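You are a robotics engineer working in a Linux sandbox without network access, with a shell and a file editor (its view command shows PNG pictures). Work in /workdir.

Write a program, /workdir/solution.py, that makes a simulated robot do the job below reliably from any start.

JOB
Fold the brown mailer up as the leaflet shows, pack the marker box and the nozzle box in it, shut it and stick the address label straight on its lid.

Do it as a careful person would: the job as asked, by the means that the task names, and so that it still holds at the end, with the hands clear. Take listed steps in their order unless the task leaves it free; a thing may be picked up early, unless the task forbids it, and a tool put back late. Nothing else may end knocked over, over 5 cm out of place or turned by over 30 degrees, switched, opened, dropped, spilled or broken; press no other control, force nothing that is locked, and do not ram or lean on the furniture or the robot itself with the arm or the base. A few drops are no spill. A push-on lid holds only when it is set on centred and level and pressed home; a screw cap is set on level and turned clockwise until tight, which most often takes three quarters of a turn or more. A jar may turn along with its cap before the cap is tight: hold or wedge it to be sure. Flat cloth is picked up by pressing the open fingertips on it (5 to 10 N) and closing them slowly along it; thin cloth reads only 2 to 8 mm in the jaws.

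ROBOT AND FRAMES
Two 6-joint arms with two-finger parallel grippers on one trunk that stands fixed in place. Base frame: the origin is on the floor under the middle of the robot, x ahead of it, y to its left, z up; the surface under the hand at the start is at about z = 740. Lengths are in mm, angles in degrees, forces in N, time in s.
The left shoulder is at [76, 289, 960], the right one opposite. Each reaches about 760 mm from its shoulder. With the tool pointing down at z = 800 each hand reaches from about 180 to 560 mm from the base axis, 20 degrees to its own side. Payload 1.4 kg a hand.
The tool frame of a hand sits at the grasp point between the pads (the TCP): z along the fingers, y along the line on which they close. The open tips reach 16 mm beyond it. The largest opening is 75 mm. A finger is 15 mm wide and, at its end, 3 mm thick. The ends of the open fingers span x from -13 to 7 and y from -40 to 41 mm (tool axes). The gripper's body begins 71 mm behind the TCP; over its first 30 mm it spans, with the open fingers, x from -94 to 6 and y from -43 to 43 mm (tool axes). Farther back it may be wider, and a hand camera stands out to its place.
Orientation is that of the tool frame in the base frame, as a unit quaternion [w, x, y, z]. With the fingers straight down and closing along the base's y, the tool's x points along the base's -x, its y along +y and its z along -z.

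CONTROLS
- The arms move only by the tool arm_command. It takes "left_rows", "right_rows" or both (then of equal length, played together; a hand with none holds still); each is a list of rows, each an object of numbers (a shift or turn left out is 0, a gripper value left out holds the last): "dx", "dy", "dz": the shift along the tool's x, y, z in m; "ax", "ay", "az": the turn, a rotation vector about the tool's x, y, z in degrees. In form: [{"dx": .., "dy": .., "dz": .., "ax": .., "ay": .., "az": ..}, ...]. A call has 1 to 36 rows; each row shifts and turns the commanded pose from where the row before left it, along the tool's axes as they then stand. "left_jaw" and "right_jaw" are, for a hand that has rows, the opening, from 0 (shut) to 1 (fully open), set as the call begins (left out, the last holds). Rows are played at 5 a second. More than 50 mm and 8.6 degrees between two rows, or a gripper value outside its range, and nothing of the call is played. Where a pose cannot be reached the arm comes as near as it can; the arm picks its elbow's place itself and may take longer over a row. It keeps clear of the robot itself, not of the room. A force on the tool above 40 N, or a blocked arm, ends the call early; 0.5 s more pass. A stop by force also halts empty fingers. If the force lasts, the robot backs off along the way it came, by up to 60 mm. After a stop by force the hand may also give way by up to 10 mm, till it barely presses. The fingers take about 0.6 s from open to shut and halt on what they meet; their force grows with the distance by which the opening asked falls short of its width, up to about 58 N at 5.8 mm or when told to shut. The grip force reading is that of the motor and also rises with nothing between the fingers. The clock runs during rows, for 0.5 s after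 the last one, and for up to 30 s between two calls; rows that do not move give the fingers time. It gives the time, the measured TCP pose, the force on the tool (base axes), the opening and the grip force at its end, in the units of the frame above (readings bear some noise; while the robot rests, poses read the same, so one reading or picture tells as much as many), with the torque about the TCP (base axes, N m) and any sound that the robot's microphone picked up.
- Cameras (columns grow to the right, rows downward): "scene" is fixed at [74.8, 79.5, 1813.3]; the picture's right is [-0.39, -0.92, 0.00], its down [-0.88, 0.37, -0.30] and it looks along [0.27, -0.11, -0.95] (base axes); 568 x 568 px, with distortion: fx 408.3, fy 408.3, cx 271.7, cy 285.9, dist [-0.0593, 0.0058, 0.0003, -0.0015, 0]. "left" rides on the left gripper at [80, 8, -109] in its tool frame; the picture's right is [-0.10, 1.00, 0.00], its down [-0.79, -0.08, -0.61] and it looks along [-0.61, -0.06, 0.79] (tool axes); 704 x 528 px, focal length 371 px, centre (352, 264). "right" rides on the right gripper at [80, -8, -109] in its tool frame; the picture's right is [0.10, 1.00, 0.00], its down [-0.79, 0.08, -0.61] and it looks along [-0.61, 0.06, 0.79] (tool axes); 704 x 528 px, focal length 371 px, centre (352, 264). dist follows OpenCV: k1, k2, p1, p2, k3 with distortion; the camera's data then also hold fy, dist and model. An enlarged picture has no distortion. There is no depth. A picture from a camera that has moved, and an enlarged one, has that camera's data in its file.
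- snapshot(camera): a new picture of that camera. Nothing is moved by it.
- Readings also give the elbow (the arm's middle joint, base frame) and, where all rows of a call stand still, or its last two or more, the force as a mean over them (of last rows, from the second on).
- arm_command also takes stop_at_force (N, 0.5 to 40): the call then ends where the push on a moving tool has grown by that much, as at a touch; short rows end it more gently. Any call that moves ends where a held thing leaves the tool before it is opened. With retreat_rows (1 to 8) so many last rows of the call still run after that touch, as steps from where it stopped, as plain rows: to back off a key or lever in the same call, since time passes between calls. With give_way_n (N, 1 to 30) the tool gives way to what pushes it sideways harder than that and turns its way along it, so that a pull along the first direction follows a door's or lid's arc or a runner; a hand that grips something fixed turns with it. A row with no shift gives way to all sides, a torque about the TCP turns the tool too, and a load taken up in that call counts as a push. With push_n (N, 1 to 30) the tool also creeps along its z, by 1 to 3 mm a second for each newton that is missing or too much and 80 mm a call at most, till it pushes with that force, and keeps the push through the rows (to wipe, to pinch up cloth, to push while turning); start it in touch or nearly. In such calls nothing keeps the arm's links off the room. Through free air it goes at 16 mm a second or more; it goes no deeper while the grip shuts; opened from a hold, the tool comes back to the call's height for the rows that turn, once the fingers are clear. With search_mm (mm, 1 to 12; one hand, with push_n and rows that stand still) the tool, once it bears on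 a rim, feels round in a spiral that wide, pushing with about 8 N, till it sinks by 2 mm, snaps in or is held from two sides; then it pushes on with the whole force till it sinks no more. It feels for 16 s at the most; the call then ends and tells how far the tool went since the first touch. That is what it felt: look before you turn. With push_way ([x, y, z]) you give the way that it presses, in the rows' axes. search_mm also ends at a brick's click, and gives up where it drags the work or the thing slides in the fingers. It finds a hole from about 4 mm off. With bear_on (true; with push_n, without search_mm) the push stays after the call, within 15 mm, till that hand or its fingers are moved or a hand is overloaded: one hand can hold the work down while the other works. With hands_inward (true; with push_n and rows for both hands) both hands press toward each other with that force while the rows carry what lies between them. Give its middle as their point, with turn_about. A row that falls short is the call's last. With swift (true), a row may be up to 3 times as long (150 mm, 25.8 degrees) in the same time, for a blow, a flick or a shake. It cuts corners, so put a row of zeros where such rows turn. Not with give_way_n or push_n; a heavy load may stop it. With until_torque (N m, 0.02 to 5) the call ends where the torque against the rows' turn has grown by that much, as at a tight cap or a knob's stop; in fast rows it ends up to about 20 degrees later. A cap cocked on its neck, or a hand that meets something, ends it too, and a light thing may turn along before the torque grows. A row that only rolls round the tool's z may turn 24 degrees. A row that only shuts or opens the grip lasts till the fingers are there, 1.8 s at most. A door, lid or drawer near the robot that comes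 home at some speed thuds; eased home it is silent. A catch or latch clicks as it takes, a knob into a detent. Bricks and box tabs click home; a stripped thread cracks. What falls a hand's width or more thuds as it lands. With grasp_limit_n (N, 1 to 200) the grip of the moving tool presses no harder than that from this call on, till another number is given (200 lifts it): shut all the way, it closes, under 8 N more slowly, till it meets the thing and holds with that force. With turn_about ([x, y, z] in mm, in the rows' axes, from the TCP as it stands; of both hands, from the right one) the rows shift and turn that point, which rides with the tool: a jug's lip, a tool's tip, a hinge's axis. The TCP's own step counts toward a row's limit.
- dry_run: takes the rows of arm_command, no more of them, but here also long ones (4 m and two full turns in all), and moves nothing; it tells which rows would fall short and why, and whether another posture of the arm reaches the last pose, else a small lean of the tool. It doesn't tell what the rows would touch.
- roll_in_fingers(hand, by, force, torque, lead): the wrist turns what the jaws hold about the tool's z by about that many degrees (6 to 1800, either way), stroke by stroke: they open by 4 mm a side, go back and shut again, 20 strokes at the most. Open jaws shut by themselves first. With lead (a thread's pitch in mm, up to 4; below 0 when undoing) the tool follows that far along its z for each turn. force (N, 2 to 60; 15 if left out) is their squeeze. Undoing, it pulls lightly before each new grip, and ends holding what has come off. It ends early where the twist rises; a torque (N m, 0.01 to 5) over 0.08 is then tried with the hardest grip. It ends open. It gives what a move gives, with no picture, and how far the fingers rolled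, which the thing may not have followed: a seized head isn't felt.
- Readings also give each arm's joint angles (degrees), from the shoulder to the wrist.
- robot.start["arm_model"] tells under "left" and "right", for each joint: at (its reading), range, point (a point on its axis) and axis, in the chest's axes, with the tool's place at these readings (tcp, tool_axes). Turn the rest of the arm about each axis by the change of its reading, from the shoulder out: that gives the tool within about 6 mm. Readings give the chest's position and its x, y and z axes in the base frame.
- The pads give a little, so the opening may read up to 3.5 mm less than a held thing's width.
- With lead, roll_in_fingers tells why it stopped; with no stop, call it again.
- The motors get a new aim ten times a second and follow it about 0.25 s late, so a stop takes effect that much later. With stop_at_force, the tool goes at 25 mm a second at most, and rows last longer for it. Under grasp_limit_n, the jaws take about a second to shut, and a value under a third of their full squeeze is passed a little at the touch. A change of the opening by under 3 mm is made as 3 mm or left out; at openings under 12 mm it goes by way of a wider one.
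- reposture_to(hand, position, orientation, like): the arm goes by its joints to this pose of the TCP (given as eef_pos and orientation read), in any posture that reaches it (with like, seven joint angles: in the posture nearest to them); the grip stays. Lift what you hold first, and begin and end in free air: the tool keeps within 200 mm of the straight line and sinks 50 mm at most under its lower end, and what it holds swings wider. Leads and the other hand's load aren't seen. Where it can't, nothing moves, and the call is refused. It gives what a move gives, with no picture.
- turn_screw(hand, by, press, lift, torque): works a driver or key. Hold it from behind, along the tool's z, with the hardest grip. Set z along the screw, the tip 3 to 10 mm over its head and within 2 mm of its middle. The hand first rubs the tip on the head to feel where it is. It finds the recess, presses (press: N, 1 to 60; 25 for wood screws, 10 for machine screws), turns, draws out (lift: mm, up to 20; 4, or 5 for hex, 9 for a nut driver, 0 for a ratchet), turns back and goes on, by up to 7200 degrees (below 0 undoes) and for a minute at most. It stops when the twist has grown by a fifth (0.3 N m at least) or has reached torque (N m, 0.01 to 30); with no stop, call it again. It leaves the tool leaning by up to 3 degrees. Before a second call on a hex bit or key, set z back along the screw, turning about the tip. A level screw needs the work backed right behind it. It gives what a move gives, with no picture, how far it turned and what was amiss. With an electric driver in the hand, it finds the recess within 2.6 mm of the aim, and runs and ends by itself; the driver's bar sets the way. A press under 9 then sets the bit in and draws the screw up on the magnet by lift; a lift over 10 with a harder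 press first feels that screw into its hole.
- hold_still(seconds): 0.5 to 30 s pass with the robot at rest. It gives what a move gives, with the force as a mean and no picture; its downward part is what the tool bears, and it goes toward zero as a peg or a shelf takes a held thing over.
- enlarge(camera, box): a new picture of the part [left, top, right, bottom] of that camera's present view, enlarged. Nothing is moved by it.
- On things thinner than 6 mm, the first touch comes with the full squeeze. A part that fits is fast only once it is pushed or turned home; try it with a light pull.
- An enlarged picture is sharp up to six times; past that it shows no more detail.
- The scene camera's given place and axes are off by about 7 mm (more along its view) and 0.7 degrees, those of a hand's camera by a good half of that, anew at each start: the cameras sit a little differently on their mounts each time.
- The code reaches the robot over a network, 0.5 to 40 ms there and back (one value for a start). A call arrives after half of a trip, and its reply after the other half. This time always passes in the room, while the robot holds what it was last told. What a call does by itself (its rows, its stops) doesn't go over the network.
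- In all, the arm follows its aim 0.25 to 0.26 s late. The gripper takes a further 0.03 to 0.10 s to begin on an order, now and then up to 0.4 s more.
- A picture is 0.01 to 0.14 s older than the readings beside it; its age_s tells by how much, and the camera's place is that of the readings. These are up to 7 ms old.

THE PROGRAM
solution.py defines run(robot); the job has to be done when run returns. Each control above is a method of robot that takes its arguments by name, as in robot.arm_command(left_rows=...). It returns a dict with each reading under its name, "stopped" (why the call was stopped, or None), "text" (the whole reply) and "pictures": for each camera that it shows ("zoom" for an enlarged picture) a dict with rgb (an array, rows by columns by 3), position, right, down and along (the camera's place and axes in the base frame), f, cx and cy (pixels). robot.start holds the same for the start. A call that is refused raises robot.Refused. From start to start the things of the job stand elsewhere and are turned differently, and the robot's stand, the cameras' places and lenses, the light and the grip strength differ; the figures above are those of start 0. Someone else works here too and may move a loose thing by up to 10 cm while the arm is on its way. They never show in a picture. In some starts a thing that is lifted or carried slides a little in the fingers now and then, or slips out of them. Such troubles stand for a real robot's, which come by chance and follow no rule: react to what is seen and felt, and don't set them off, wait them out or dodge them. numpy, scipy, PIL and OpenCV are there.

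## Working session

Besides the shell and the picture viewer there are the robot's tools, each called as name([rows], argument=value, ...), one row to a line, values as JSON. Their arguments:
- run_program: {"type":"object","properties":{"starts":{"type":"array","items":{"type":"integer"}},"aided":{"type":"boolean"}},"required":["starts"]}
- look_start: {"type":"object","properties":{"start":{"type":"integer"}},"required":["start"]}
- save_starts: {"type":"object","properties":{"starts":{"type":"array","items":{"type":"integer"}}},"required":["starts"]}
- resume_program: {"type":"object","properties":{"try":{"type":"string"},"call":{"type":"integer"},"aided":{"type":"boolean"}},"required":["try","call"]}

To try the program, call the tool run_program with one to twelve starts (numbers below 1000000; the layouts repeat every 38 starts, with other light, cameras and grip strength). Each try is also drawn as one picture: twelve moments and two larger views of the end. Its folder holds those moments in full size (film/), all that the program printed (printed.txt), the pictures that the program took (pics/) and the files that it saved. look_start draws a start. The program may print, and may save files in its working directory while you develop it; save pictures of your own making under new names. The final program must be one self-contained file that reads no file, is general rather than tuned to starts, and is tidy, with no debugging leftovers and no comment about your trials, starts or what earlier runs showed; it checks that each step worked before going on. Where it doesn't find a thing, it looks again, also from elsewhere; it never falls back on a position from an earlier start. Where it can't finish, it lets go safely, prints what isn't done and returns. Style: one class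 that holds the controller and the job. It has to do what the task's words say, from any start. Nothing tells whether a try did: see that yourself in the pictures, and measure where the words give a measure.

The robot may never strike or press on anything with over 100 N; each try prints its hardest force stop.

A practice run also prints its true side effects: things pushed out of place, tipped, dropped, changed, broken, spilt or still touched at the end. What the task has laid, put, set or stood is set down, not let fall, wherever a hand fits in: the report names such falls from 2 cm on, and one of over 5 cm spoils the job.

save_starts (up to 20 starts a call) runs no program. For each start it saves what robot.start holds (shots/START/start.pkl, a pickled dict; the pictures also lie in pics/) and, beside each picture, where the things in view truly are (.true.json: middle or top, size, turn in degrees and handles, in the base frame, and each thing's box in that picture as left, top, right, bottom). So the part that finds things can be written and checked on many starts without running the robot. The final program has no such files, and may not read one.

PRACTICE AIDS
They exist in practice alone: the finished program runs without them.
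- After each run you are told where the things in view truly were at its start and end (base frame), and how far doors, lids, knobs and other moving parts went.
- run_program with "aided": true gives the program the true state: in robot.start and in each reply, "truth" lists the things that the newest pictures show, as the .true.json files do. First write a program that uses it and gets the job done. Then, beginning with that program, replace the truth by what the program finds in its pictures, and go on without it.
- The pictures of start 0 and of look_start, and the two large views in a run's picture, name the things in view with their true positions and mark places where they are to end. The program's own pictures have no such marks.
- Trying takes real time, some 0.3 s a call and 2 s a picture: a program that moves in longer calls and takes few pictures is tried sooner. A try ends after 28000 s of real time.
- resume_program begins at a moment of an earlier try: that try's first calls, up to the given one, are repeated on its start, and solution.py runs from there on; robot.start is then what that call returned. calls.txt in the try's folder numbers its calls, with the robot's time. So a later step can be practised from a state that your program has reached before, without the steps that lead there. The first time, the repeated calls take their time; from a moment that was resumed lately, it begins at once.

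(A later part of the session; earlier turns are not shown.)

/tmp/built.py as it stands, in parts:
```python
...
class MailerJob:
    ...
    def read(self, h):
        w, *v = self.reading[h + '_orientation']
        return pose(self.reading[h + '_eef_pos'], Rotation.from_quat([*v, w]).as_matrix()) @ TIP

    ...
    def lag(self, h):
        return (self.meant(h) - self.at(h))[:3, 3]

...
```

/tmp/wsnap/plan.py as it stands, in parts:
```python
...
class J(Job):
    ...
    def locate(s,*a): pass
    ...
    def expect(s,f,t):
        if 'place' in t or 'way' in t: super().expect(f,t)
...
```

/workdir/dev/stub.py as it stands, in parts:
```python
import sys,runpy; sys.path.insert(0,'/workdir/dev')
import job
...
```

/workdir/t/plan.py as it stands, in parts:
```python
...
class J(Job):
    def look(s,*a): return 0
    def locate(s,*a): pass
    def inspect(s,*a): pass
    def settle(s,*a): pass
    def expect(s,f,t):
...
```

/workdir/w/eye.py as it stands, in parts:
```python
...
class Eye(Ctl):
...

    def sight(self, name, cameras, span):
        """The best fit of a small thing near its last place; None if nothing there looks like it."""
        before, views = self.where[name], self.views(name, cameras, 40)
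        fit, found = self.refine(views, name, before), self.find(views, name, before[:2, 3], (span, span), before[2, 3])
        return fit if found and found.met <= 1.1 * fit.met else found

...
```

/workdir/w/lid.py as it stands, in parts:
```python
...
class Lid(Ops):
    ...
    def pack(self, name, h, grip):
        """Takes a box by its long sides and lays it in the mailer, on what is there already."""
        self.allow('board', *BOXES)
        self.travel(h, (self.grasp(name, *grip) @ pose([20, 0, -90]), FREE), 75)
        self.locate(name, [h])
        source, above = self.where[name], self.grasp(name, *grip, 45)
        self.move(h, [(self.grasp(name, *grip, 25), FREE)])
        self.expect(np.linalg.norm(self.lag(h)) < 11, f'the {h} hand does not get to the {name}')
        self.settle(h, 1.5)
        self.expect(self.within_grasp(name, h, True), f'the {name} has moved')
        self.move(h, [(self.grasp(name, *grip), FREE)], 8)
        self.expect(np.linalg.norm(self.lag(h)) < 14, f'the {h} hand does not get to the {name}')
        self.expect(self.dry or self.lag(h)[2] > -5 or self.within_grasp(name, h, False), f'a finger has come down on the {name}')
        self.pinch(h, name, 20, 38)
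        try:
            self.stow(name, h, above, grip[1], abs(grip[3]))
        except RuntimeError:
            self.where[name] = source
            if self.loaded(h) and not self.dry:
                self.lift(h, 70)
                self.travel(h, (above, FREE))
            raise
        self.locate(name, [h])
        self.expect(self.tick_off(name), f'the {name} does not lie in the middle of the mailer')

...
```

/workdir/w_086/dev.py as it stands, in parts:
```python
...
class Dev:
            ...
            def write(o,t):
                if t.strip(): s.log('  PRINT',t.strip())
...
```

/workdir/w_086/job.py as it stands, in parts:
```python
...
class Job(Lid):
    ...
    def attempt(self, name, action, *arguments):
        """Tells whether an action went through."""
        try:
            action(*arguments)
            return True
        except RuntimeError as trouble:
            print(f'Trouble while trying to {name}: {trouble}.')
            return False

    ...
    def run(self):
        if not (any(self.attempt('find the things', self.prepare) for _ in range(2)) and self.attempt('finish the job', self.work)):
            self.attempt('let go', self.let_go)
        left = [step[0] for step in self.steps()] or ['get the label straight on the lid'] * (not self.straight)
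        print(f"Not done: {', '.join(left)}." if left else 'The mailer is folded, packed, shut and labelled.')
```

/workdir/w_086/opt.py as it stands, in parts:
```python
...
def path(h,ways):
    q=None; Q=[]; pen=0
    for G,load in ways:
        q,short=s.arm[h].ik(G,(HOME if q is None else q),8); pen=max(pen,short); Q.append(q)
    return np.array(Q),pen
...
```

```bash
cd /workdir; export OPENBLAS_NUM_THREADS=1; python - <<'EOF'
import sys; sys.path.insert(0,'/workdir/dev'); from ed import *
sub('lid.py',"self.expect(self.dry or self.lag(h)[2] > -5 or","self.expect(self.lag(h)[2] > -5 or")
s=open('/workdir/t/plan.py').read()
if 'def sight' not in s: open('/workdir/t/plan.py','w').write(s.replace("    def locate(s,*a): pass\n","    def locate(s,*a): pass\n    def sight(s,*a): return None\n"))
EOF
(timeout 300 python t/plan.py 4 > /tmp/p4.txt 2>&1 &); python build.py /tmp/final.py; sed -n 1,330p /tmp/final.py
```

```text
1770 lines; longest 179
"""Folds the brown mailer, packs the marker box and the nozzle box, shuts the lid and sticks the address label on.

The mailer is kept as a model of hinged panels, which is fitted to the pictures before and after each step. The flat blank also
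serves to calibrate the arms and cameras. Each step is rehearsed on the model first, and the mailer is shifted to where it works.
"""
import copy
import re
from collections import Counter
from itertools import islice, product
from types import SimpleNamespace

import cv2
import numpy as np
from scipy.ndimage import map_coordinates
from scipy.spatial.transform import Rotation

X, Y, Z = np.eye(3)
O = np.zeros(3)
FREE = np.zeros(6)                               # no force and no moment
HANDS = ('left', 'right')
SIDE = {'left': -1, 'right': 1}
OTHER = {'left': 'right', 'right': 'left'}
TABLE = 740.
MID = 1.4                                        # half the card's thickness
STIFF = np.array([80, 80, 80, 10, 10, 10.])      # joint stiffness, N m / rad
DEAD = np.array([.39, .75, .55, .38, .38, .36])  # how far the joints lag by friction and play, degrees
PLAY = np.array([.15, 0, 0, 0, 0, 0])            # the part of that lag which the readings do not show
LEAD = 11.5, 115                                 # an arm counts as blocked if a joint, or its tool, is led by much more
HOME = np.array([0, 30, 90, 40, 90, 0.])


# ---- geometry (mm, degrees)

def unit(v):
    v = np.asarray(v, float)
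    return v / np.linalg.norm(v, axis=-1, keepdims=True)


def rot(v):
    """Rotation matrix of a rotation vector."""
    return cv2.Rodrigues(np.radians(np.asarray(v, float)))[0]


def rotvec(R):
    return np.degrees(Rotation.from_matrix(R).as_rotvec())


def pose(p, R=np.eye(3)):
    M = np.eye(4)
    M[:3, :3], M[:3, 3] = R, p
    return M


def nudge(d):
    """The pose of a shift d[:3] and a turn d[3:6]."""
    return pose(d[:3], rot(d[3:6]))


def flat(x, y, yaw, z=TABLE):
    return pose([x, y, z], rot(Z * yaw))


def yaw_of(M):
    return np.degrees(np.arctan2(M[1, 0], M[0, 0]))


def inv(M):
    return pose(-M[:3, 3] @ M[:3, :3], M[:3, :3].T)


def put(M, P):
    """Points P of the frame M, in that frame's parent."""
    return np.asarray(P, float) @ M[:3, :3].T + M[:3, 3]


def between(A, B, t):
    return pose(A[:3, 3] + (B[:3, 3] - A[:3, 3]) * t, A[:3, :3] @ rot(t * rotvec(A[:3, :3].T @ B[:3, :3])))


def gap(A, B):
    return np.linalg.norm(A[:3, 3] - B[:3, 3]), np.linalg.norm(rotvec(A[:3, :3].T @ B[:3, :3]))


def frame(z, x):
    z = unit(z)
    x = unit(x - z * (x @ z))
    return np.c_[x, np.cross(z, x), z]


def tilt(camera, *leans):
    """Fingers down with the camera toward `camera`, then swung (toward, degrees) by each lean in turn."""
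    R = frame(-Z, camera)
    for toward, degrees in leans:
        R = rot(unit(np.cross(-Z, toward)) * degrees) @ R
    return R


def heading(degrees):
    return rot(Z * degrees) @ X


def swung(u, angle, along, inward=0.):
    """A vector in a flap that points along u when flat and is raised by `angle`."""
    c, s = np.cos(np.radians(angle)), np.sin(np.radians(angle))
    return along * (u * c + Z * s) + inward * (Z * c - u * s)


def box_gap(centres, radii, box):
    """Least distance from spheres (last axis) to a box given as (pose, half sizes)."""
    M, half = box
    d = np.abs((centres - M[:3, 3]) @ M[:3, :3]) - half
    return (np.linalg.norm(np.maximum(d, 0), axis=-1) + np.minimum(d.max(-1), 0) - radii).min(-1)


# ---- an arm; its tool frame is taken at the fingertips

TIP = pose([0, 0, 16.])
FINGER_ENDS = np.array([[5.7, -39.5, -1.3], [5.7, 39.5, -1.3]])
FINGERS = slice(13, 29)                          # among the spheres of bulk()
PLATFORM = pose([0, 0, 820]), np.array([163, 440, 75])


def arm_of(model, chest):
    used = [0, 1, 3, 4, 5, 6]
    points = put(chest, np.array(model['point'])[used])
    axes = unit(model['axis'][:2] + model['axis'][3:]) @ chest[:3, :3].T
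    U, _, V = np.linalg.svd(np.array(model['tool_axes']).T)
    twists = np.zeros((6, 4, 4))
    for W, p, a in zip(twists, points, axes):
        W[:3, :3], W[:3, 3] = np.cross(np.eye(3), a), np.cross(p, a)
    return SimpleNamespace(zero=np.array(model['at'])[used], range=np.array(model['range'])[used], points=points,
                           axes=axes, twists=twists, tool=chest @ pose(model['tcp'], U @ V) @ TIP)


def chain(arm, q):
    """Tool pose, and a point and the direction of each joint's axis; q may hold many postures."""
    a = np.radians(q - arm.zero)[..., None, None]
    M = np.eye(4) + np.sin(a) * arm.twists + (1 - np.cos(a)) * (arm.twists @ arm.twists)
    for i in range(1, 6):
        M[..., i, :, :] = M[..., i - 1, :, :] @ M[..., i, :, :]
    R = M[..., :3, :3]
    return M[..., 5, :, :] @ arm.tool, (R @ arm.points[..., None])[..., 0] + M[..., :3, 3], (R @ arm.axes[..., None])[..., 0]


def fk(arm, q):
    return chain(arm, q)[0]


def ik(arm, G, q, margin=4):
    """The posture nearest to q for the tool pose G, and how far it falls short."""
    weight = np.array([1, 1, 1, 3, 3, 3.])
    for _ in range(50):
        M, P, A = chain(arm, q)
        e = np.r_[G[:3, 3] - M[:3, 3], rotvec(G[:3, :3] @ M[:3, :3].T)] * weight
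        if np.abs(e).max() < .03:
            break
        J = np.r_[np.radians(np.cross(A, M[:3, 3] - P)).T, A.T] * weight[:, None]
        step = np.linalg.solve(J.T @ J + .1 * np.eye(6), J.T @ e)
        last, q = q, np.clip(q + step * min(1, 20 / np.abs(step).max()), arm.range[:, 0] + margin, arm.range[:, 1] - margin)
        if np.abs(q - last).max() < 1e-3:
            break
    return q, np.linalg.norm(e)


def yielding(arm, q, load):
    """How far the soft joints give way under a force and moment (N, N mm) at the fingertips, and that as a share of LEAD."""
    M, P, A = chain(arm, q)
    levers = np.cross(A, M[:3, 3] - P)
    give = (levers @ load[:3] + A @ load[3:]) / 1000 / STIFF
    return np.degrees(give), max(np.degrees(np.abs(give).max()) / LEAD[0], np.linalg.norm(give @ levers) / LEAD[1])


def bulk(arm, q, jaw):
    """Centres and radii of spheres that fill the hand, the wrist, the forearm and the upper arm."""
    M, P, A = chain(arm, q)
    wide = max(33, jaw / 2 + 17)
    hand = [(x, y, -92, 16) for x in (-78, -44, -10) for y in (-wide, 0, wide)]
    hand += [(-44, 0, -130, 33), (-44, 0, -170, 35), (85, 0, -133, 22), (45, 0, -115, 12)]
    finger = ((0, 1, -6, 6), (-6, 2, -20, 9), (-2, 4, -38, 8), (-23, 4, -38, 8),
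              (-5, 9, -58, 11), (-26, 9, -58, 11), (-45, 9, -58, 11), (-70, 12, -70, 13))
    hand = np.array(hand + [(x, g * (jaw / 2 + y), z, r) for g in (-1, 1) for x, y, z, r in finger], float)
    shoulder, elbow, wrist = P[..., 1:2, :], P[..., 2:3, :], P[..., 3:4, :]
    motor = A[..., 4:5, :] * np.sign(arm.axes[4] @ (arm.points[4] - arm.points[5]))
    steps = np.linspace(0, 1, 5)[:, None]
    centres = [hand[:, :3] @ np.swapaxes(M[..., :3, :3], -1, -2) + M[..., None, :3, 3], P[..., 4:5, :] + motor * np.array([[12], [40]]),
               wrist + (elbow - wrist) * steps, elbow + (shoulder - elbow) * steps[1:4]]
    return np.concatenate(centres, -2), np.r_[hand[:, 3], 36, 36, 45, 40, 40, 45, 50, 45, 40, 40]


# ---- the things

def slab(outline, low, high, step=5):
    """A flat body: its corners, its bounding box, and points along its lower and upper rim with their directions."""
    corners = np.array([[(x, y, z) for x, y in outline] for z in (low, high)], float)
    sides = np.roll(corners[0], -1, 0) - corners[0]
    counts = (np.linalg.norm(sides, axis=1) / step).astype(int)
    rim = np.array([a + side * (i + .5) / n for a, side, n in zip(corners[0], sides, counts) for i in range(n)])
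    least, most = corners.min((0, 1)), corners.max((0, 1))
    return SimpleNamespace(corners=corners.reshape(-1, 3), centre=pose((least + most) / 2), half=(most - least) / 2,
                           rim=np.array([rim, rim + (high - low) * Z]), along=np.repeat(unit(sides), counts, 0))


def block(x, y, z, step=4):
    return slab([(x / 2, -y / 2), (x / 2, y / 2), (-x / 2, y / 2), (-x / 2, -y / 2)], -z / 2, z / 2, step)


def blank():
    """The mailer's panels. X runs to the right and Y toward the lid, from the middle of the bottom's underside."""
    def panel(parent, hinge, out, outline):
        return SimpleNamespace(parent=parent, out=out, hinge=out * hinge + MID * Z, **vars(slab(outline, 0, 2 * MID)))

    def whole(half):
        return half + [(-x, y) for x, y in half[::-1]]

    panels = {'bottom': panel(None, 0, X, whole([(93.2, -56.4), (93.2, 56.4)])),
              'front wall': panel('bottom', 56.4, -Y, whole([(3, -111), (9, -115), (12, -121.2), (89.9, -121.2), (89.9, -56.4)])),
              'back wall': panel('bottom', 56.4, Y, whole([(89.9, 56.4), (89.9, 121.5)])),
              'lid': panel('back wall', 121.5, Y, whole([(82.3, 121.5), (82.3, 231)])),
              'tuck flap': panel('lid', 231, Y, whole([(77.5, 231), (77.5, 272), (75.5, 280), (72, 285), (65, 290), (57, 291)]))}
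    ear = [(89.9, 59.5), (138, 59.5), (142, 64), (142, 103), (117, 117.5), (89.9, 119)]
    inner = [(228, 17), (230.7, 21), (230.7, 38), (228, 42), (228, 51), (165.1, 53.7)]
    sides = {'front ear': ('front wall', 89.9, [(x, -y) for x, y in ear]),
             'back ear': ('back wall', 89.9, ear),
             'outer wall': ('bottom', 93.2, [(93.2, -57.3), (158.3, -57.3), (158.3, 57.3), (93.2, 57.3)]),
             'wall top': ('outer wall', 158.3, [(158.3, -54), (165.1, -53.7), (165.1, 53.7), (158.3, 54)]),
             'inner wall': ('wall top', 165.1, inner + [(x, -y) for x, y in inner[::-1]]),
             'wing': ('lid', 82.3, [(82.3, 125), (96, 128), (108, 135), (120, 146), (129, 157), (138, 171), (138, 205), (82.3, 225.5)])}
    for side, g in SIDE.items():
        for name, (parent, hinge, outline) in sides.items():
            parent = f'{side} {parent}' if parent in sides else parent
            panels[f'{side} {name}'] = panel(parent, hinge, g * X, [(g * x, y) for x, y in outline])
    return panels


PANELS = blank()
SPOT = np.array([22, 0, 66.5])                   # where the label goes, in the mailer's frame
BOXES = ('marker box', 'nozzle box')
# Each other thing: the height of its frame, and its bodies in that frame.
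SHAPES = {'marker box': (TABLE + 18, [(np.eye(4), block(135, 48, 20))]),
          'nozzle box': (TABLE + 18, [(np.eye(4), block(75, 46, 20))]),
          'board': (TABLE + 4, [(np.eye(4), block(220, 170, 8))]),
          'label': (TABLE + 75, [(np.eye(4), block(50, 85, .2, 2))]),
          'feeder': (TABLE + 75, [(pose([0, 41, -38]), block(120, 118, 74))]),
          'leaflet': (TABLE, [(pose([0, 80, 133], rot(X * 59)), block(420, 310, 4, 12)), (pose([0, 95, 2]), block(420, 190, 4, 12))])}


def folded(M, angles):
    """The frame of each panel, for a mailer at M with these hinge angles."""
    frames = {None: M}
    for name, panel in PANELS.items():
        R = rot(np.array([panel.out[1], -panel.out[0], 0]) * angles.get(name, 0))
        frames[name] = frames[panel.parent] @ pose(panel.hinge - R @ panel.hinge, R)
    del frames[None]
    return frames


def bodies(name, M, angles=None):
    """The (frame, slab) pairs that make up a thing at M."""
    if name == 'mailer':
        return [(F, PANELS[n]) for n, F in folded(M, angles).items()]
    return [(M @ F, body) for F, body in SHAPES[name][1]]


def corners_of(parts):
    return np.concatenate([put(F, body.corners) for F, body in parts])


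def rims_of(parts):
    return np.concatenate([put(F, body.rim) for F, body in parts], 1)


# ---- pictures

def project(view, P):
    """Pixels of points, and pixels per mm at each."""
    Q = (P - view.C[:3, 3]) @ view.C[:3, :3]
    scale = view.f / np.maximum(Q[..., 2], 10)
    return Q[..., :2] * scale[..., None] + view.centre, scale


def sample(image, u, outside=0):
    return map_coordinates(image, [u[..., 1], u[..., 0]], order=1, cval=outside)


def silhouette(shape, parts, pixels):
    mask = np.zeros(shape, 'u1')
    for F, body in parts:
        hull = cv2.convexHull((np.clip(pixels(put(F, body.corners)), -2e4, 2e4) * 8).round().astype('i4'))
        cv2.fillConvexPoly(mask, hull, 1, shift=3)
    return mask


def likeness(rgb, name, scale=0):
    """How much each pixel looks like the thing: about 1 on it, 0 round it. A box's black end counts if the pixels per mm are given."""
    r, g, b = cv2.GaussianBlur(rgb.astype('f4'), (0, 0), .8).transpose(2, 0, 1)
    light, pale = r + g + b + 40, np.minimum(np.minimum(r, g), b) - 90
    red, yellow = (r - g) / light, (g - b) / light
    if name in ('mailer', 'board'):
        return np.clip(np.minimum(red + yellow, 4 * yellow + .06) / .16, -.6, 1.25)
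    if name == 'label':
        return np.clip(pale / 110, -.3, 1.3)
    if name == 'leaflet':
        red -= np.clip(np.percentile(np.r_[red[pale > 60], 0], 15), -.015, 0)
        return np.clip(pale / 50, 0, 1) * np.clip(np.minimum(2.2 - red / .022, 1.2 + red / .012), 0, 1)
    orange = np.min([(red + yellow - .21) / .07, (red - .07) / .04, (yellow - .06) / .06, (r - b - 70) / 30], 0)
    colour = orange if name == 'marker box' else (-red - .07) / .07
    if not scale:
        return np.clip(colour, 0, 1)

    def closed(image, size):
        return cv2.morphologyEx(image, cv2.MORPH_CLOSE, np.ones((int(size * min(scale, 4)) | 1,) * 2, 'u1'))

    black = np.minimum((.85 - light / closed(light, 32)) / .22, (.13 - red - yellow) / .05)
    return closed(np.clip(np.maximum(colour, black), 0, 1), 11)


class MailerJob:
    """The controller of both arms and the job that they do."""

    def __init__(self, robot):
        self.robot, self.reading, self.heard = robot, robot.start, ''
        self.dry = None                                          # in a rehearsal: what may be touched, and the least room so far
        chest = pose(self.reading['chest position'], np.array(self.reading['chest axes']).T)
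        self.arm = {h: arm_of(self.reading['arm_model'][h], chest) for h in HANDS}
        self.offset = {h: np.zeros(6) for h in HANDS}            # what the joint readings lack
        self.stand = np.eye(4)                                   # how the trunk truly stands
        self.mount = {c: np.zeros(6) for c in (*HANDS, 'scene')}  # error in the pose of each camera
        self.jaw = {h: 75. for h in HANDS}
        self.aim, self.sent, self.goal, self.way, self.load = {}, {}, {}, {}, {}
        self.adrift = {h: False for h in HANDS}
```

```bash
cd /workdir; cat build.py; tail -12 /tmp/final.py; python - <<'EOF'
import ast,builtins
src=open('/tmp/final.py').read(); T=ast.parse(src)
C=[n for n in T.body if isinstance(n,ast.ClassDef)]; print([c.name for c in C])
defs=[f.name for f in C[0].body if isinstance(f,ast.FunctionDef)]; print('dups',{d for d in defs if defs.count(d)>1})
init=[f for f in C[0].body if getattr(f,'name','')=='__init__'][0]
st={n.attr for n in ast.walk(init) if isinstance(n,ast.Attribute) and isinstance(n.ctx,ast.Store)}
ld={n.attr for n in ast.walk(T) if isinstance(n,ast.Attribute) and isinstance(n.value,ast.Name) and n.value.id=='self'}
print('undefined',ld-st-set(defs),'clash',st&set(defs)); print('unused methods',[d for d in defs if d not in ld and f"'{d}'" not in src])
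names={n.id for n in ast.walk(T) if isinstance(n,ast.Name) and isinstance(n.ctx,ast.Load)}
top={n.name for n in T.body if isinstance(n,(ast.FunctionDef,ast.ClassDef))}|{t.id for n in T.body if isinstance(n,ast.Assign) for x in n.targets for t in ast.walk(x) if isinstance(t,ast.Name)}
print('unused top',top-names)
loc={n.id for n in ast.walk(T) if isinstance(n,ast.Name) and isinstance(n.ctx,ast.Store)}|{n.arg for n in ast.walk(T) if isinstance(n,ast.arg)}|{n.name for n in ast.walk(T) if isinstance(n,(ast.FunctionDef,ast.ExceptHandler))}|{(a.asname or a.name) for n in ast.walk(T) if isinstance(n,(ast.Import,ast.ImportFrom)) for a in n.names}
print('unknown names',names-top-loc-set(dir(builtins)))
EOF
grep -n "#" /tmp/final.py | grep -v "^\S*\s*# ----" | cut -c1-190; sleep 75; cat /tmp/p4.txt
```

```text
import re,sys
W='/workdir/w/'
head='''"""Folds the brown mailer, packs the marker box and the nozzle box, shuts the lid and sticks the address label on.

The mailer is kept as a model of hinged panels, which is fitted to the pictures before and after each step. The flat blank also
serves to calibrate the arms and cameras. Each step is rehearsed on the model first, and the mailer is shifted to where it works.
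"""
'''
geo=open(W+'geo.py').read().rstrip()
parts=[]
for f in('ctl','eye','ops','lid','job'):
    s=open(W+f+'.py').read(); s=s[s.index('\n',s.index('\nclass ')+1)+1:].rstrip(); parts.append(s)
out=head+geo+'\n\n\nclass MailerJob:\n    """The controller of both arms and the job that they do."""\n\n'+'\n\n'.join(parts)+'\n\n\ndef run(robot):\n    MailerJob(robot).run()\n'
open(sys.argv[1] if len(sys.argv)>1 else '/workdir/solution.py','w').write(out); print(len(out.split('\n')),'lines; longest',max(map(len,out.split('\n'))))
            tries[name, self.shifted] += 1
            used.update([] if self.shifted else [way])

    def run(self):
        if not (any(self.attempt('find the things', self.prepare) for _ in range(2)) and self.attempt('finish the job', self.work)):
            self.attempt('let go', self.let_go)
        left = [step[0] for step in self.steps()] or ['get the label straight on the lid'] * (not self.straight)
        print(f"Not done: {', '.join(left)}." if left else 'The mailer is folded, packed, shut and labelled.')


def run(robot):
    MailerJob(robot).run()
['MailerJob']
dups set()
undefined set() clash set()
unused methods ['__init__', 'run']
unused top set()
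unknown names set()
19:FREE = np.zeros(6)                               # no force and no moment
24:MID = 1.4                                        # half the card's thickness
25:STIFF = np.array([80, 80, 80, 10, 10, 10.])      # joint stiffness, N m / rad
26:DEAD = np.array([.39, .75, .55, .38, .38, .36])  # how far the joints lag by friction and play, degrees
27:PLAY = np.array([.15, 0, 0, 0, 0, 0])            # the part of that lag which the readings do not show
28:LEAD = 11.5, 115                                 # an arm counts as blocked if a joint, or its tool, is led by much more
119:FINGERS = slice(13, 29)                          # among the spheres of bulk()
236:SPOT = np.array([22, 0, 66.5])                   # where the label goes, in the mailer's frame
238:# Each other thing: the height of its frame, and its bodies in that frame.
322:        self.dry = None                                          # in a rehearsal: what may be touched, and the least room so far
325:        self.offset = {h: np.zeros(6) for h in HANDS}            # what the joint readings lack
326:        self.stand = np.eye(4)                                   # how the trunk truly stands
327:        self.mount = {c: np.zeros(6) for c in (*HANDS, 'scene')}  # error in the pose of each camera
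335:        self.share = 0.                                          # how much of the mailer's outline the last look has found
338:        self.peeled = None                                       # the grip in which the right hand holds the label
339:        self.table = 160, 1100                                   # its front and back edge
1058:            self.dry.room = (slope - 44) * .375                  # the wall rests less surely on a steep finger: a last resort
1715:            self.angles['front wall'] = 80.                      # seen edge-on, an upright wall looks lower than it is
```

```bash
cd /workdir; python - <<'EOF'
import sys; sys.path.insert(0,'/workdir/dev'); from ed import *
sub('job.py',"        except RuntimeError as trouble:\n","        except (RuntimeError, ValueError) as trouble:\n")
s=open('build.py').read(); s=s.replace("def run(robot):\\n    MailerJob","def run(robot):\\n    cv2.setNumThreads(1)\\n    MailerJob"); open('build.py','w').write(s)
EOF
for i in $(seq 20); do [ -s /tmp/p4.txt ] && break; sleep 5; done; cat /tmp/p4.txt; python build.py && python -c "import solution; print('ok')"; tail -4 solution.py; rm -rf w_087; cp -r w w_087; cp solution.py solution_087.py
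```

```text
4 (272,5,-93) be be [cr lbe10 425,-90,-75] p fw fe [cr fw10 395,-45,-95] fe bw sw [cr fw10 395,30,-90] sw p p w [cl fw10 395,-15,-85] w c [cl fw10 395,30,-75] s l5 d 109s
1771 lines; longest 179
ok

def run(robot):
    cv2.setNumThreads(1)
    MailerJob(robot).run()
```

run_program(starts=[228,229,230,232,234,236,237,238,241,243,244,246], aided=false)

```text
start 228: the program ran to its end; ended at 1439 s after 853 calls; force stops 0; side effects: marker box was let fall 4 cm into its place; picture: runs/087_start228/film.png
truly, at the start (base frame, mm): brown mailer middle [382.0, -150.0, 741.0], turned -122.0 degrees; marker box middle [382.0, 368.0, 758.0], turned -46.0 degrees; brown mailer inside top [386.0, -152.0, 743.0], turned -122.0 degrees; nozzle box middle [440.0, 308.0, 758.0], turned -46.0 degrees; address label middle [463.0, -479.0, 815.0], turned -68.0 degrees; brown mailer left front ear middle [368.0, -6.0, 741.0], turned to -0.0 degrees (shut 90.0, open 0.0); brown mailer left wall top middle [467.0, -12.0, 741.0], turned to 0.0 degrees (shut 90.0, open 0.0); brown mailer left inner wall middle [485.0, 18.0, 741.0], turned to 0.0 degrees (shut 90.0, open 0.0); brown mailer front wall middle [307.0, -103.0, 741.0], turned to 0.0 degrees (shut 90.0, open 0.0); brown mailer left outer wall middle [448.0, -42.0, 741.0], turned to -0.0 degrees (shut 90.0, open 0.0); brown mailer right front ear middle [247.0, -202.0, 741.0], turned to -0.0 degrees (shut 90.0, open 0.0); brown mailer right outer wall middle [316.0, -257.0, 741.0], turned to -0.0 degrees (shut 90.0, open 0.0); brown mailer right wall top middle [298.0, -288.0, 741.0], turned to 0.0 degrees (shut 90.0, open 0.0); web order board middle [404.0, 331.0, 744.0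], turned -46.0 degrees; brown mailer right inner wall middle [279.0, -318.0, 741.0], turned to 0.0 degrees (shut 90.0, open 0.0); brown mailer back wall middle [458.0, -196.0, 741.0], turned to -0.0 degrees (shut 90.0, open 0.0)
truly, at the end (base frame, mm): brown mailer middle [395.0, -88.0, 741.0], turned -85.0 degrees; address label middle [396.0, -119.0, 806.0], turned -85.0 degrees; web order board middle [404.0, 331.0, 744.0], turned -46.0 degrees; label feeder middle [500.0, -463.0, 777.0], turned -68.0 degrees; brown mailer right wall top middle [402.0, -178.0, 806.0], turned to 92.6 degrees (shut 90.0, open 0.0); brown mailer right front ear middle [371.0, -181.0, 773.0], turned to 89.5 degrees (shut 90.0, open 0.0); brown mailer right outer wall middle [403.0, -182.0, 774.0], turned to 89.6 degrees (shut 90.0, open 0.0); brown mailer right inner wall middle [402.0, -175.0, 774.0], turned to 86.8 degrees (shut 90.0, open 0.0); brown mailer right lid wing middle [403.0, -169.0, 780.0], turned to 92.2 degrees (shut 90.0, open 0.0); brown mailer front wall middle [338.0, -93.0, 774.0], turned to 89.3 degrees (shut 90.0, open 0.0); brown mailer tuck flap middle [341.0, -93.0, 773.0], turned to 88.3 degrees (shut 90.0, open 0.0); brown mailer lid middle [395.0, -88.0, 804.0], turned to 91.3 degrees (shut 90.0, open 0.0); brown mailer back wall middle [450.0, -84.0, 774.0], turned to 91.1 degrees (shut 90.0, open 0.0); brown mailer left wall top middle [387.0, 1.0, 807.0], turned to 90.4 degrees (shut 90.0, open 0.0); web order leaflet middle [695.0, 270.0, 873.0], turned -90.0 degrees; brown mailer left outer wall middle [387.0, 5.0, 774.0], turned to 89.6 degrees (shut 90.0, open 0.0)
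truly, parts that move: brown mailer left front ear turns from 90 (shut) to 0 (open) degrees: -0 at the start, -9.1 to 149.5 on the way, 89.5 at the end; brown mailer left wall top turns from 90 (shut) to 0 (open) degrees: 0 at the start, -0.7 to 93.5 on the way, 90.4 at the end; brown mailer left inner wall turns from 90 (shut) to 0 (open) degrees: 0 at the start, 0 to 120.8 on the way, 89 at the end; brown mailer front wall turns from 90 (shut) to 0 (open) degrees: 0 at the start, 0 to 139.4 on the way, 89.3 at the end; brown mailer left outer wall turns from 90 (shut) to 0 (open) degrees: -0 at the start, -1.3 to 90.4 on the way, 89.6 at the end; brown mailer right front ear turns from 90 (shut) to 0 (open) degrees: -0 at the start, -9.1 to 149.5 on the way, 89.5 at the end; brown mailer right outer wall turns from 90 (shut) to 0 (open) degrees: -0 at the start, -1 to 90.4 on the way, 89.6 at the end; brown mailer right wall top turns from 90 (shut) to 0 (open) degrees: 0 at the start, -0.8 to 98.1 on the way, 92.6 at the end
Trouble while trying to pack the marker box: the left hand cannot reach [453. -82. 869.].
Trouble while trying to pack the nozzle box: the left hand cannot reach [462. -88. 840.].
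The mailer is folded, packed, shut and labelled.

start 229: the program ran to its end; ended at 1559 s after 805 calls; force stops 0; side effects: none; picture: runs/087_start229/film.png
truly, at the start (base frame, mm): brown mailer middle [477.0, 57.0, 741.0], turned -64.0 degrees; marker box middle [522.0, 435.0, 758.0], turned 27.0 degrees; brown mailer inside top [480.0, 59.0, 743.0], turned -64.0 degrees; nozzle box middle [597.0, 473.0, 758.0], turned 27.0 degrees; address label middle [647.0, -278.0, 815.0], turned -83.0 degrees; brown mailer front wall middle [397.0, 19.0, 741.0], turned to 0.0 degrees (shut 90.0, open 0.0); brown mailer left front ear middle [348.0, 123.0, 741.0], turned to -0.0 degrees (shut 90.0, open 0.0); brown mailer right front ear middle [448.0, -84.0, 741.0], turned to -0.0 degrees (shut 90.0, open 0.0); brown mailer left outer wall middle [422.0, 171.0, 741.0], turned to -0.0 degrees (shut 90.0, open 0.0); brown mailer right outer wall middle [531.0, -56.0, 741.0], turned to -0.0 degrees (shut 90.0, open 0.0); brown mailer left wall top middle [407.0, 203.0, 741.0], turned to 0.0 degrees (shut 90.0, open 0.0); brown mailer right wall top middle [547.0, -88.0, 741.0], turned to 0.0 degrees (shut 90.0, open 0.0); brown mailer left inner wall middle [391.0, 235.0, 741.0], turned to 0.0 degrees (shut 90.0, open 0.0); brown mailer right inner wall middle [562.0, -120.0, 741.0], turned to 0.0 degrees (shut 90.0, open 0.0); brown mailer back wall middle [557.0, 96.0, 741.0], turned to -0.0 degrees (shut 90.0, open 0.0); brown mailer left back ear middle [506.0, 199.0, 741.0], turned to 0.0 degrees (shut 90.0, open 0.0)
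truly, at the end (base frame, mm): brown mailer middle [343.0, -153.0, 87.0], turned -115.0 degrees; brown mailer inside top [341.0, -152.0, 83.0], turned -115.0 degrees; nozzle box middle [421.0, -167.0, 13.0], turned 159.0 degrees; address label middle [647.0, -278.0, 815.0], turned -83.0 degrees; web order board middle [564.0, 445.0, 744.0], turned 27.0 degrees
truly, parts that move: brown mailer front wall turns from 90 (shut) to 0 (open) degrees: 0 at the start, 0 to 137 on the way, 90.7 at the end; brown mailer left front ear turns from 90 (shut) to 0 (open) degrees: -0 at the start, -4.4 to 150.8 on the way, 89.5 at the end; brown mailer right front ear turns from 90 (shut) to 0 (open) degrees: -0 at the start, -4.4 to 149.4 on the way, 89.5 at the end; brown mailer left outer wall turns from 90 (shut) to 0 (open) degrees: -0 at the start, -0.8 to 90.4 on the way, 89.6 at the end; brown mailer right outer wall turns from 90 (shut) to 0 (open) degrees: -0 at the start, -4.6 to 90.4 on the way, 89.6 at the end; brown mailer left wall top turns from 90 (shut) to 0 (open) degrees: 0 at the start, -0.7 to 94.1 on the way, 89.2 at the end; brown mailer right wall top turns from 90 (shut) to 0 (open) degrees: 0 at the start, -0.8 to 98.4 on the way, 93.1 at the end; brown mailer left inner wall turns from 90 (shut) to 0 (open) degrees: 0 at the start, 0 to 111.7 on the way, 90.2 at the end
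Trouble while trying to pack the nozzle box: the nozzle box is not where it was.
Trouble while trying to shut the lid: the mailer is not where it was.
Trouble while trying to shut the lid: the mailer is not where it was.
Trouble while trying to shut the lid: the mailer is not where it was.
Trouble while trying to shut the lid: the mailer is not where it was.
Trouble while trying to shut the lid: the mailer is not where it was.
Trouble while trying to finish the job: six tries to shut the lid have failed.
Not done: shut the lid, stick the label on, press the label down.

start 230: the program ran to its end; ended at 1402 s after 832 calls; force stops 0; side effects: none; picture: runs/087_start230/film.png
truly, at the start (base frame, mm): brown mailer middle [400.0, -154.0, 741.0], turned -84.0 degrees; marker box middle [456.0, 243.0, 758.0], turned -148.0 degrees; brown mailer inside top [404.0, -153.0, 743.0], turned -84.0 degrees; nozzle box middle [385.0, 198.0, 758.0], turned -148.0 degrees; address label middle [468.0, -418.0, 815.0], turned -126.0 degrees; brown mailer left front ear middle [300.0, -49.0, 741.0], turned to -0.0 degrees (shut 90.0, open 0.0); brown mailer left inner wall middle [378.0, 42.0, 741.0], turned to 0.0 degrees (shut 90.0, open 0.0); brown mailer left wall top middle [382.0, 7.0, 741.0], turned to 0.0 degrees (shut 90.0, open 0.0); brown mailer right front ear middle [325.0, -277.0, 741.0], turned to -0.0 degrees (shut 90.0, open 0.0); brown mailer left outer wall middle [386.0, -28.0, 741.0], turned to -0.0 degrees (shut 90.0, open 0.0); brown mailer front wall middle [311.0, -163.0, 741.0], turned to 0.0 degrees (shut 90.0, open 0.0); brown mailer right outer wall middle [413.0, -279.0, 741.0], turned to -0.0 degrees (shut 90.0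, open 0.0); brown mailer right wall top middle [417.0, -315.0, 741.0], turned to 0.0 degrees (shut 90.0, open 0.0); brown mailer right inner wall middle [421.0, -350.0, 741.0], turned to 0.0 degrees (shut 90.0, open 0.0); brown mailer right back ear middle [499.0, -259.0, 741.0], turned to 0.0 degrees (shut 90.0, open 0.0); brown mailer back wall middle [488.0, -144.0, 741.0], turned to -0.0 degrees (shut 90.0, open 0.0)
truly, at the end (base frame, mm): brown mailer middle [382.0, -44.0, 741.0], turned -89.0 degrees; address label middle [387.0, -68.0, 806.0], turned -89.0 degrees; label feeder middle [501.0, -442.0, 777.0], turned -125.0 degrees; web order board middle [415.0, 229.0, 744.0], turned -148.0 degrees; brown mailer right wall top middle [383.0, -134.0, 806.0], turned to 93.1 degrees (shut 90.0, open 0.0); brown mailer right front ear middle [351.0, -135.0, 773.0], turned to 89.5 degrees (shut 90.0, open 0.0); brown mailer right outer wall middle [383.0, -138.0, 774.0], turned to 89.6 degrees (shut 90.0, open 0.0); brown mailer right inner wall middle [383.0, -131.0, 774.0], turned to 86.2 degrees (shut 90.0, open 0.0); brown mailer right lid wing middle [384.0, -126.0, 780.0], turned to 90.5 degrees (shut 90.0, open 0.0); brown mailer lid middle [382.0, -44.0, 804.0], turned to 91.3 degrees (shut 90.0, open 0.0); brown mailer front wall middle [325.0, -45.0, 774.0], turned to 89.3 degrees (shut 90.0, open 0.0); brown mailer tuck flap middle [328.0, -45.0, 773.0], turned to 88.3 degrees (shut 90.0, open 0.0); brown mailer left wall top middle [380.0, 46.0, 807.0], turned to 89.9 degrees (shut 90.0, open 0.0); brown mailer left outer wall middle [380.0, 49.0, 774.0], turned to 89.6 degrees (shut 90.0, open 0.0); brown mailer back wall middle [438.0, -44.0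, 774.0], turned to 91.1 degrees (shut 90.0, open 0.0); brown mailer left inner wall middle [381.0, 42.0, 775.0], turned to 89.4 degrees (shut 90.0, open 0.0)
truly, parts that move: brown mailer left front ear turns from 90 (shut) to 0 (open) degrees: -0 at the start, -5.6 to 150.1 on the way, 89.5 at the end; brown mailer left inner wall turns from 90 (shut) to 0 (open) degrees: 0 at the start, 0 to 113 on the way, 89.4 at the end; brown mailer left wall top turns from 90 (shut) to 0 (open) degrees: 0 at the start, -0.7 to 92.8 on the way, 89.9 at the end; brown mailer right front ear turns from 90 (shut) to 0 (open) degrees: -0 at the start, -5.6 to 149.6 on the way, 89.5 at the end; brown mailer left outer wall turns from 90 (shut) to 0 (open) degrees: -0 at the start, -0.3 to 90.4 on the way, 89.6 at the end; brown mailer front wall turns from 90 (shut) to 0 (open) degrees: 0 at the start, 0 to 137.7 on the way, 89.3 at the end; brown mailer right outer wall turns from 90 (shut) to 0 (open) degrees: -0 at the start, -2.4 to 90.4 on the way, 89.6 at the end; brown mailer right wall top turns from 90 (shut) to 0 (open) degrees: 0 at the start, -0.8 to 98.6 on the way, 93.1 at the end
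The mailer is folded, packed, shut and labelled.

start 232: the program ran to its end; ended at 1375 s after 743 calls; force stops 0; side effects: none; picture: runs/087_start232/film.png
truly, at the start (base frame, mm): brown mailer middle [272.0, 5.0, 741.0], turned -93.0 degrees; marker box middle [361.0, 427.0, 758.0], turned -87.0 degrees; brown mailer inside top [276.0, 5.0, 743.0], turned -93.0 degrees; nozzle box middle [365.0, 343.0, 758.0], turned -87.0 degrees; brown mailer left inner wall middle [284.0, 202.0, 741.0], turned to 0.0 degrees (shut 90.0, open 0.0); brown mailer left wall top middle [282.0, 167.0, 741.0], turned to 0.0 degrees (shut 90.0, open 0.0); brown mailer left outer wall middle [280.0, 131.0, 741.0], turned to -0.0 degrees (shut 90.0, open 0.0); brown mailer left back ear middle [366.0, 115.0, 741.0], turned to 0.0 degrees (shut 90.0, open 0.0); web order board middle [353.0, 384.0, 744.0], turned -87.0 degrees; brown mailer left front ear middle [191.0, 125.0, 741.0], turned to -0.0 degrees (shut 90.0, open 0.0); brown mailer right outer wall middle [264.0, -121.0, 741.0], turned to -0.0 degrees (shut 90.0, open 0.0); brown mailer left lid wing middle [455.0, 100.0, 741.0], turned to 0.0 degrees (shut 90.0, open 0.0); brown mailer right wall top middle [262.0, -156.0, 741.0], turned to 0.0 degrees (shut 90.0, open 0.0); brown mailer right back ear middle [353.0, -115.0, 741.0], turned to 0.0 degrees (shut 90.0, open 0.0); brown mailer back wall middle [361.0, 0.0, 741.0], turned to -0.0 degrees (shut 90.0, open 0.0); brown mailer front wall middle [183.0, 11.0, 741.0], turned to -0.0 degrees (shut 90.0, open 0.0)
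truly, at the end (base frame, mm): brown mailer middle [372.0, -18.0, 741.0], turned -87.0 degrees; address label middle [358.0, -413.0, 815.0], turned -59.0 degrees; label feeder middle [393.0, -393.0, 777.0], turned -59.0 degrees; brown mailer right wall top middle [377.0, -108.0, 807.0], turned to 87.7 degrees (shut 90.0, open 0.0); brown mailer right front ear middle [346.0, -110.0, 773.0], turned to 89.5 degrees (shut 90.0, open 0.0); brown mailer right outer wall middle [378.0, -111.0, 774.0], turned to 89.6 degrees (shut 90.0, open 0.0); brown mailer right inner wall middle [377.0, -104.0, 775.0], turned to 91.7 degrees (shut 90.0, open 0.0); brown mailer right lid wing middle [378.0, -100.0, 780.0], turned to 89.1 degrees (shut 90.0, open 0.0); web order board middle [353.0, 384.0, 744.0], turned -87.0 degrees; brown mailer lid middle [373.0, -18.0, 804.0], turned to 91.2 degrees (shut 90.0, open 0.0); brown mailer front wall middle [316.0, -21.0, 774.0], turned to 89.2 degrees (shut 90.0, open 0.0); brown mailer tuck flap middle [319.0, -21.0, 773.0], turned to 88.4 degrees (shut 90.0, open 0.0); brown mailer back wall middle [428.0, -15.0, 774.0], turned to 91.2 degrees (shut 90.0, open 0.0)
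truly, parts that move: brown mailer left inner wall turns from 90 (shut) to 0 (open) degrees: 0 at the start, -0.2 to 109.8 on the way, 86.8 at the end; brown mailer left wall top turns from 90 (shut) to 0 (open) degrees: 0 at the start, -0.2 to 98.2 on the way, 92.6 at the end; brown mailer left outer wall turns from 90 (shut) to 0 (open) degrees: -0 at the start, -0 to 90.4 on the way, 89.6 at the end; brown mailer left back ear turns from 90 (shut) to 0 (open) degrees: 0 at the start, 0 to 149.3 on the way, 89.5 at the end; brown mailer left front ear turns from 90 (shut) to 0 (open) degrees: -0 at the start, -8.9 to 150.2 on the way, 89.5 at the end; brown mailer right outer wall turns from 90 (shut) to 0 (open) degrees: -0 at the start, -1.8 to 90.4 on the way, 89.6 at the end; brown mailer left lid wing turns from 90 (shut) to 0 (open) degrees: 0 at the start, 0 to 154.1 on the way, 92 at the end; brown mailer right wall top turns from 90 (shut) to 0 (open) degrees: 0 at the start, -1.6 to 90 on the way, 87.7 at the end
Trouble while trying to prise up the front wall: the right arm was stopped: stopped in row 1 (right hand): the arm was blocked; the commanded pose is now the measured one.
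Trouble while trying to finish the job: there is no place for the mailer.
Not done: stick the label on, press the label down.

start 234: the program ran to its end; ended at 1375 s after 826 calls; force stops 0; side effects: none; picture: runs/087_start234/film.png
truly, at the start (base frame, mm): brown mailer middle [455.0, -174.0, 741.0], turned -108.0 degrees; marker box middle [460.0, 273.0, 758.0], turned -139.0 degrees; brown mailer inside top [459.0, -176.0, 743.0], turned -108.0 degrees; nozzle box middle [397.0, 218.0, 758.0], turned -139.0 degrees; address label middle [506.0, -484.0, 815.0], turned -69.0 degrees; brown mailer front wall middle [371.0, -146.0, 741.0], turned to 0.0 degrees (shut 90.0, open 0.0); brown mailer right front ear middle [336.0, -256.0, 741.0], turned to -0.0 degrees (shut 90.0, open 0.0); brown mailer right outer wall middle [416.0, -294.0, 741.0], turned to -0.0 degrees (shut 90.0, open 0.0); brown mailer right wall top middle [404.0, -328.0, 741.0], turned to 0.0 degrees (shut 90.0, open 0.0); brown mailer left front ear middle [408.0, -38.0, 741.0], turned to -0.0 degrees (shut 90.0, open 0.0); brown mailer right inner wall middle [393.0, -361.0, 741.0], turned to 0.0 degrees (shut 90.0, open 0.0); brown mailer back wall middle [540.0, -202.0, 741.0], turned to -0.0 degrees (shut 90.0, open 0.0); brown mailer right back ear middle [502.0, -311.0, 741.0], turned to 0.0 degrees (shut 90.0, open 0.0); brown mailer left outer wall middle [495.0, -55.0, 741.0], turned to -0.0 degrees (shut 90.0, open 0.0); brown mailer left wall top middle [506.0, -21.0, 741.0], turned to 0.0 degrees (shut 90.0, open 0.0); brown mailer left back ear middle [575.0, -93.0, 741.0], turned to 0.0 degrees (shut 90.0, open 0.0)
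truly, at the end (base frame, mm): brown mailer middle [374.0, -24.0, 741.0], turned -80.0 degrees; address label middle [381.0, -48.0, 806.0], turned -79.0 degrees; web order board middle [422.0, 253.0, 744.0], turned -139.0 degrees; label feeder middle [543.0, -469.0, 777.0], turned -69.0 degrees; brown mailer right wall top middle [390.0, -112.0, 806.0], turned to 92.7 degrees (shut 90.0, open 0.0); brown mailer right front ear middle [359.0, -118.0, 773.0], turned to 89.5 degrees (shut 90.0, open 0.0); brown mailer right outer wall middle [391.0, -116.0, 774.0], turned to 89.6 degrees (shut 90.0, open 0.0); brown mailer right inner wall middle [390.0, -109.0, 774.0], turned to 86.6 degrees (shut 90.0, open 0.0); brown mailer right lid wing middle [390.0, -104.0, 780.0], turned to 89.3 degrees (shut 90.0, open 0.0); brown mailer left wall top middle [358.0, 65.0, 806.0], turned to 91.4 degrees (shut 90.0, open 0.0); brown mailer left outer wall middle [357.0, 69.0, 774.0], turned to 89.6 degrees (shut 90.0, open 0.0); brown mailer left front ear middle [327.0, 59.0, 773.0], turned to 89.5 degrees (shut 90.0, open 0.0); brown mailer left inner wall middle [359.0, 61.0, 774.0], turned to 88.0 degrees (shut 90.0, open 0.0); brown mailer left lid wing middle [361.0, 58.0, 780.0], turned to 89.1 degrees (shut 90.0, open 0.0); brown mailer front wall middle [318.0, -34.0, 774.0], turned to 89.3 degrees (shut 90.0, open 0.0); brown mailer tuck flap middle [321.0, -33.0, 773.0], turned to 88.3 degrees (shut 90.0, open 0.0)
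truly, parts that move: brown mailer front wall turns from 90 (shut) to 0 (open) degrees: 0 at the start, 0 to 137.8 on the way, 89.3 at the end; brown mailer right front ear turns from 90 (shut) to 0 (open) degrees: -0 at the start, -5.8 to 150 on the way, 89.5 at the end; brown mailer right outer wall turns from 90 (shut) to 0 (open) degrees: -0 at the start, -1.9 to 90.4 on the way, 89.6 at the end; brown mailer right wall top turns from 90 (shut) to 0 (open) degrees: 0 at the start, -0.7 to 99.5 on the way, 92.7 at the end; brown mailer left front ear turns from 90 (shut) to 0 (open) degrees: -0 at the start, -5.8 to 149.4 on the way, 89.5 at the end; brown mailer right inner wall turns from 90 (shut) to 0 (open) degrees: 0 at the start, 0 to 109.2 on the way, 86.6 at the end; brown mailer back wall turns from 90 (shut) to 0 (open) degrees: -0 at the start, -0.3 to 91.2 on the way, 91.1 at the end; brown mailer right back ear turns from 90 (shut) to 0 (open) degrees: 0 at the start, -0.1 to 148.3 on the way, 89.5 at the end
The mailer is folded, packed, shut and labelled.

start 236: the program ran to its end; ended at 199 s after 102 calls; force stops 0; side effects: none; picture: runs/087_start236/film.png
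truly, at the start (base frame, mm): brown mailer middle [418.0, -154.0, 741.0], turned -105.0 degrees; marker box middle [411.0, 289.0, 758.0], turned 153.0 degrees; brown mailer inside top [422.0, -155.0, 743.0], turned -105.0 degrees; nozzle box middle [336.0, 327.0, 758.0], turned 153.0 degrees; address label middle [385.0, -485.0, 815.0], turned -80.0 degrees; brown mailer right front ear middle [304.0, -243.0, 741.0], turned to -0.0 degrees (shut 90.0, open 0.0); brown mailer front wall middle [332.0, -131.0, 741.0], turned to 0.0 degrees (shut 90.0, open 0.0); brown mailer right outer wall middle [385.0, -276.0, 741.0], turned to -0.0 degrees (shut 90.0, open 0.0); brown mailer right wall top middle [376.0, -311.0, 741.0], turned to 0.0 degrees (shut 90.0, open 0.0); brown mailer right inner wall middle [367.0, -345.0, 741.0], turned to 0.0 degrees (shut 90.0, open 0.0); brown mailer right back ear middle [473.0, -288.0, 741.0], turned to 0.0 degrees (shut 90.0, open 0.0); brown mailer left front ear middle [363.0, -21.0, 741.0], turned to -0.0 degrees (shut 90.0, open 0.0); brown mailer back wall middle [504.0, -177.0, 741.0], turned to -0.0 degrees (shut 90.0, open 0.0); brown mailer left outer wall middle [450.0, -33.0, 741.0], turned to -0.0 degrees (shut 90.0, open 0.0); brown mailer left inner wall middle [469.0, 36.0, 741.0], turned to 0.0 degrees (shut 90.0, open 0.0); brown mailer left wall top middle [460.0, 2.0, 741.0], turned to 0.0 degrees (shut 90.0, open 0.0)
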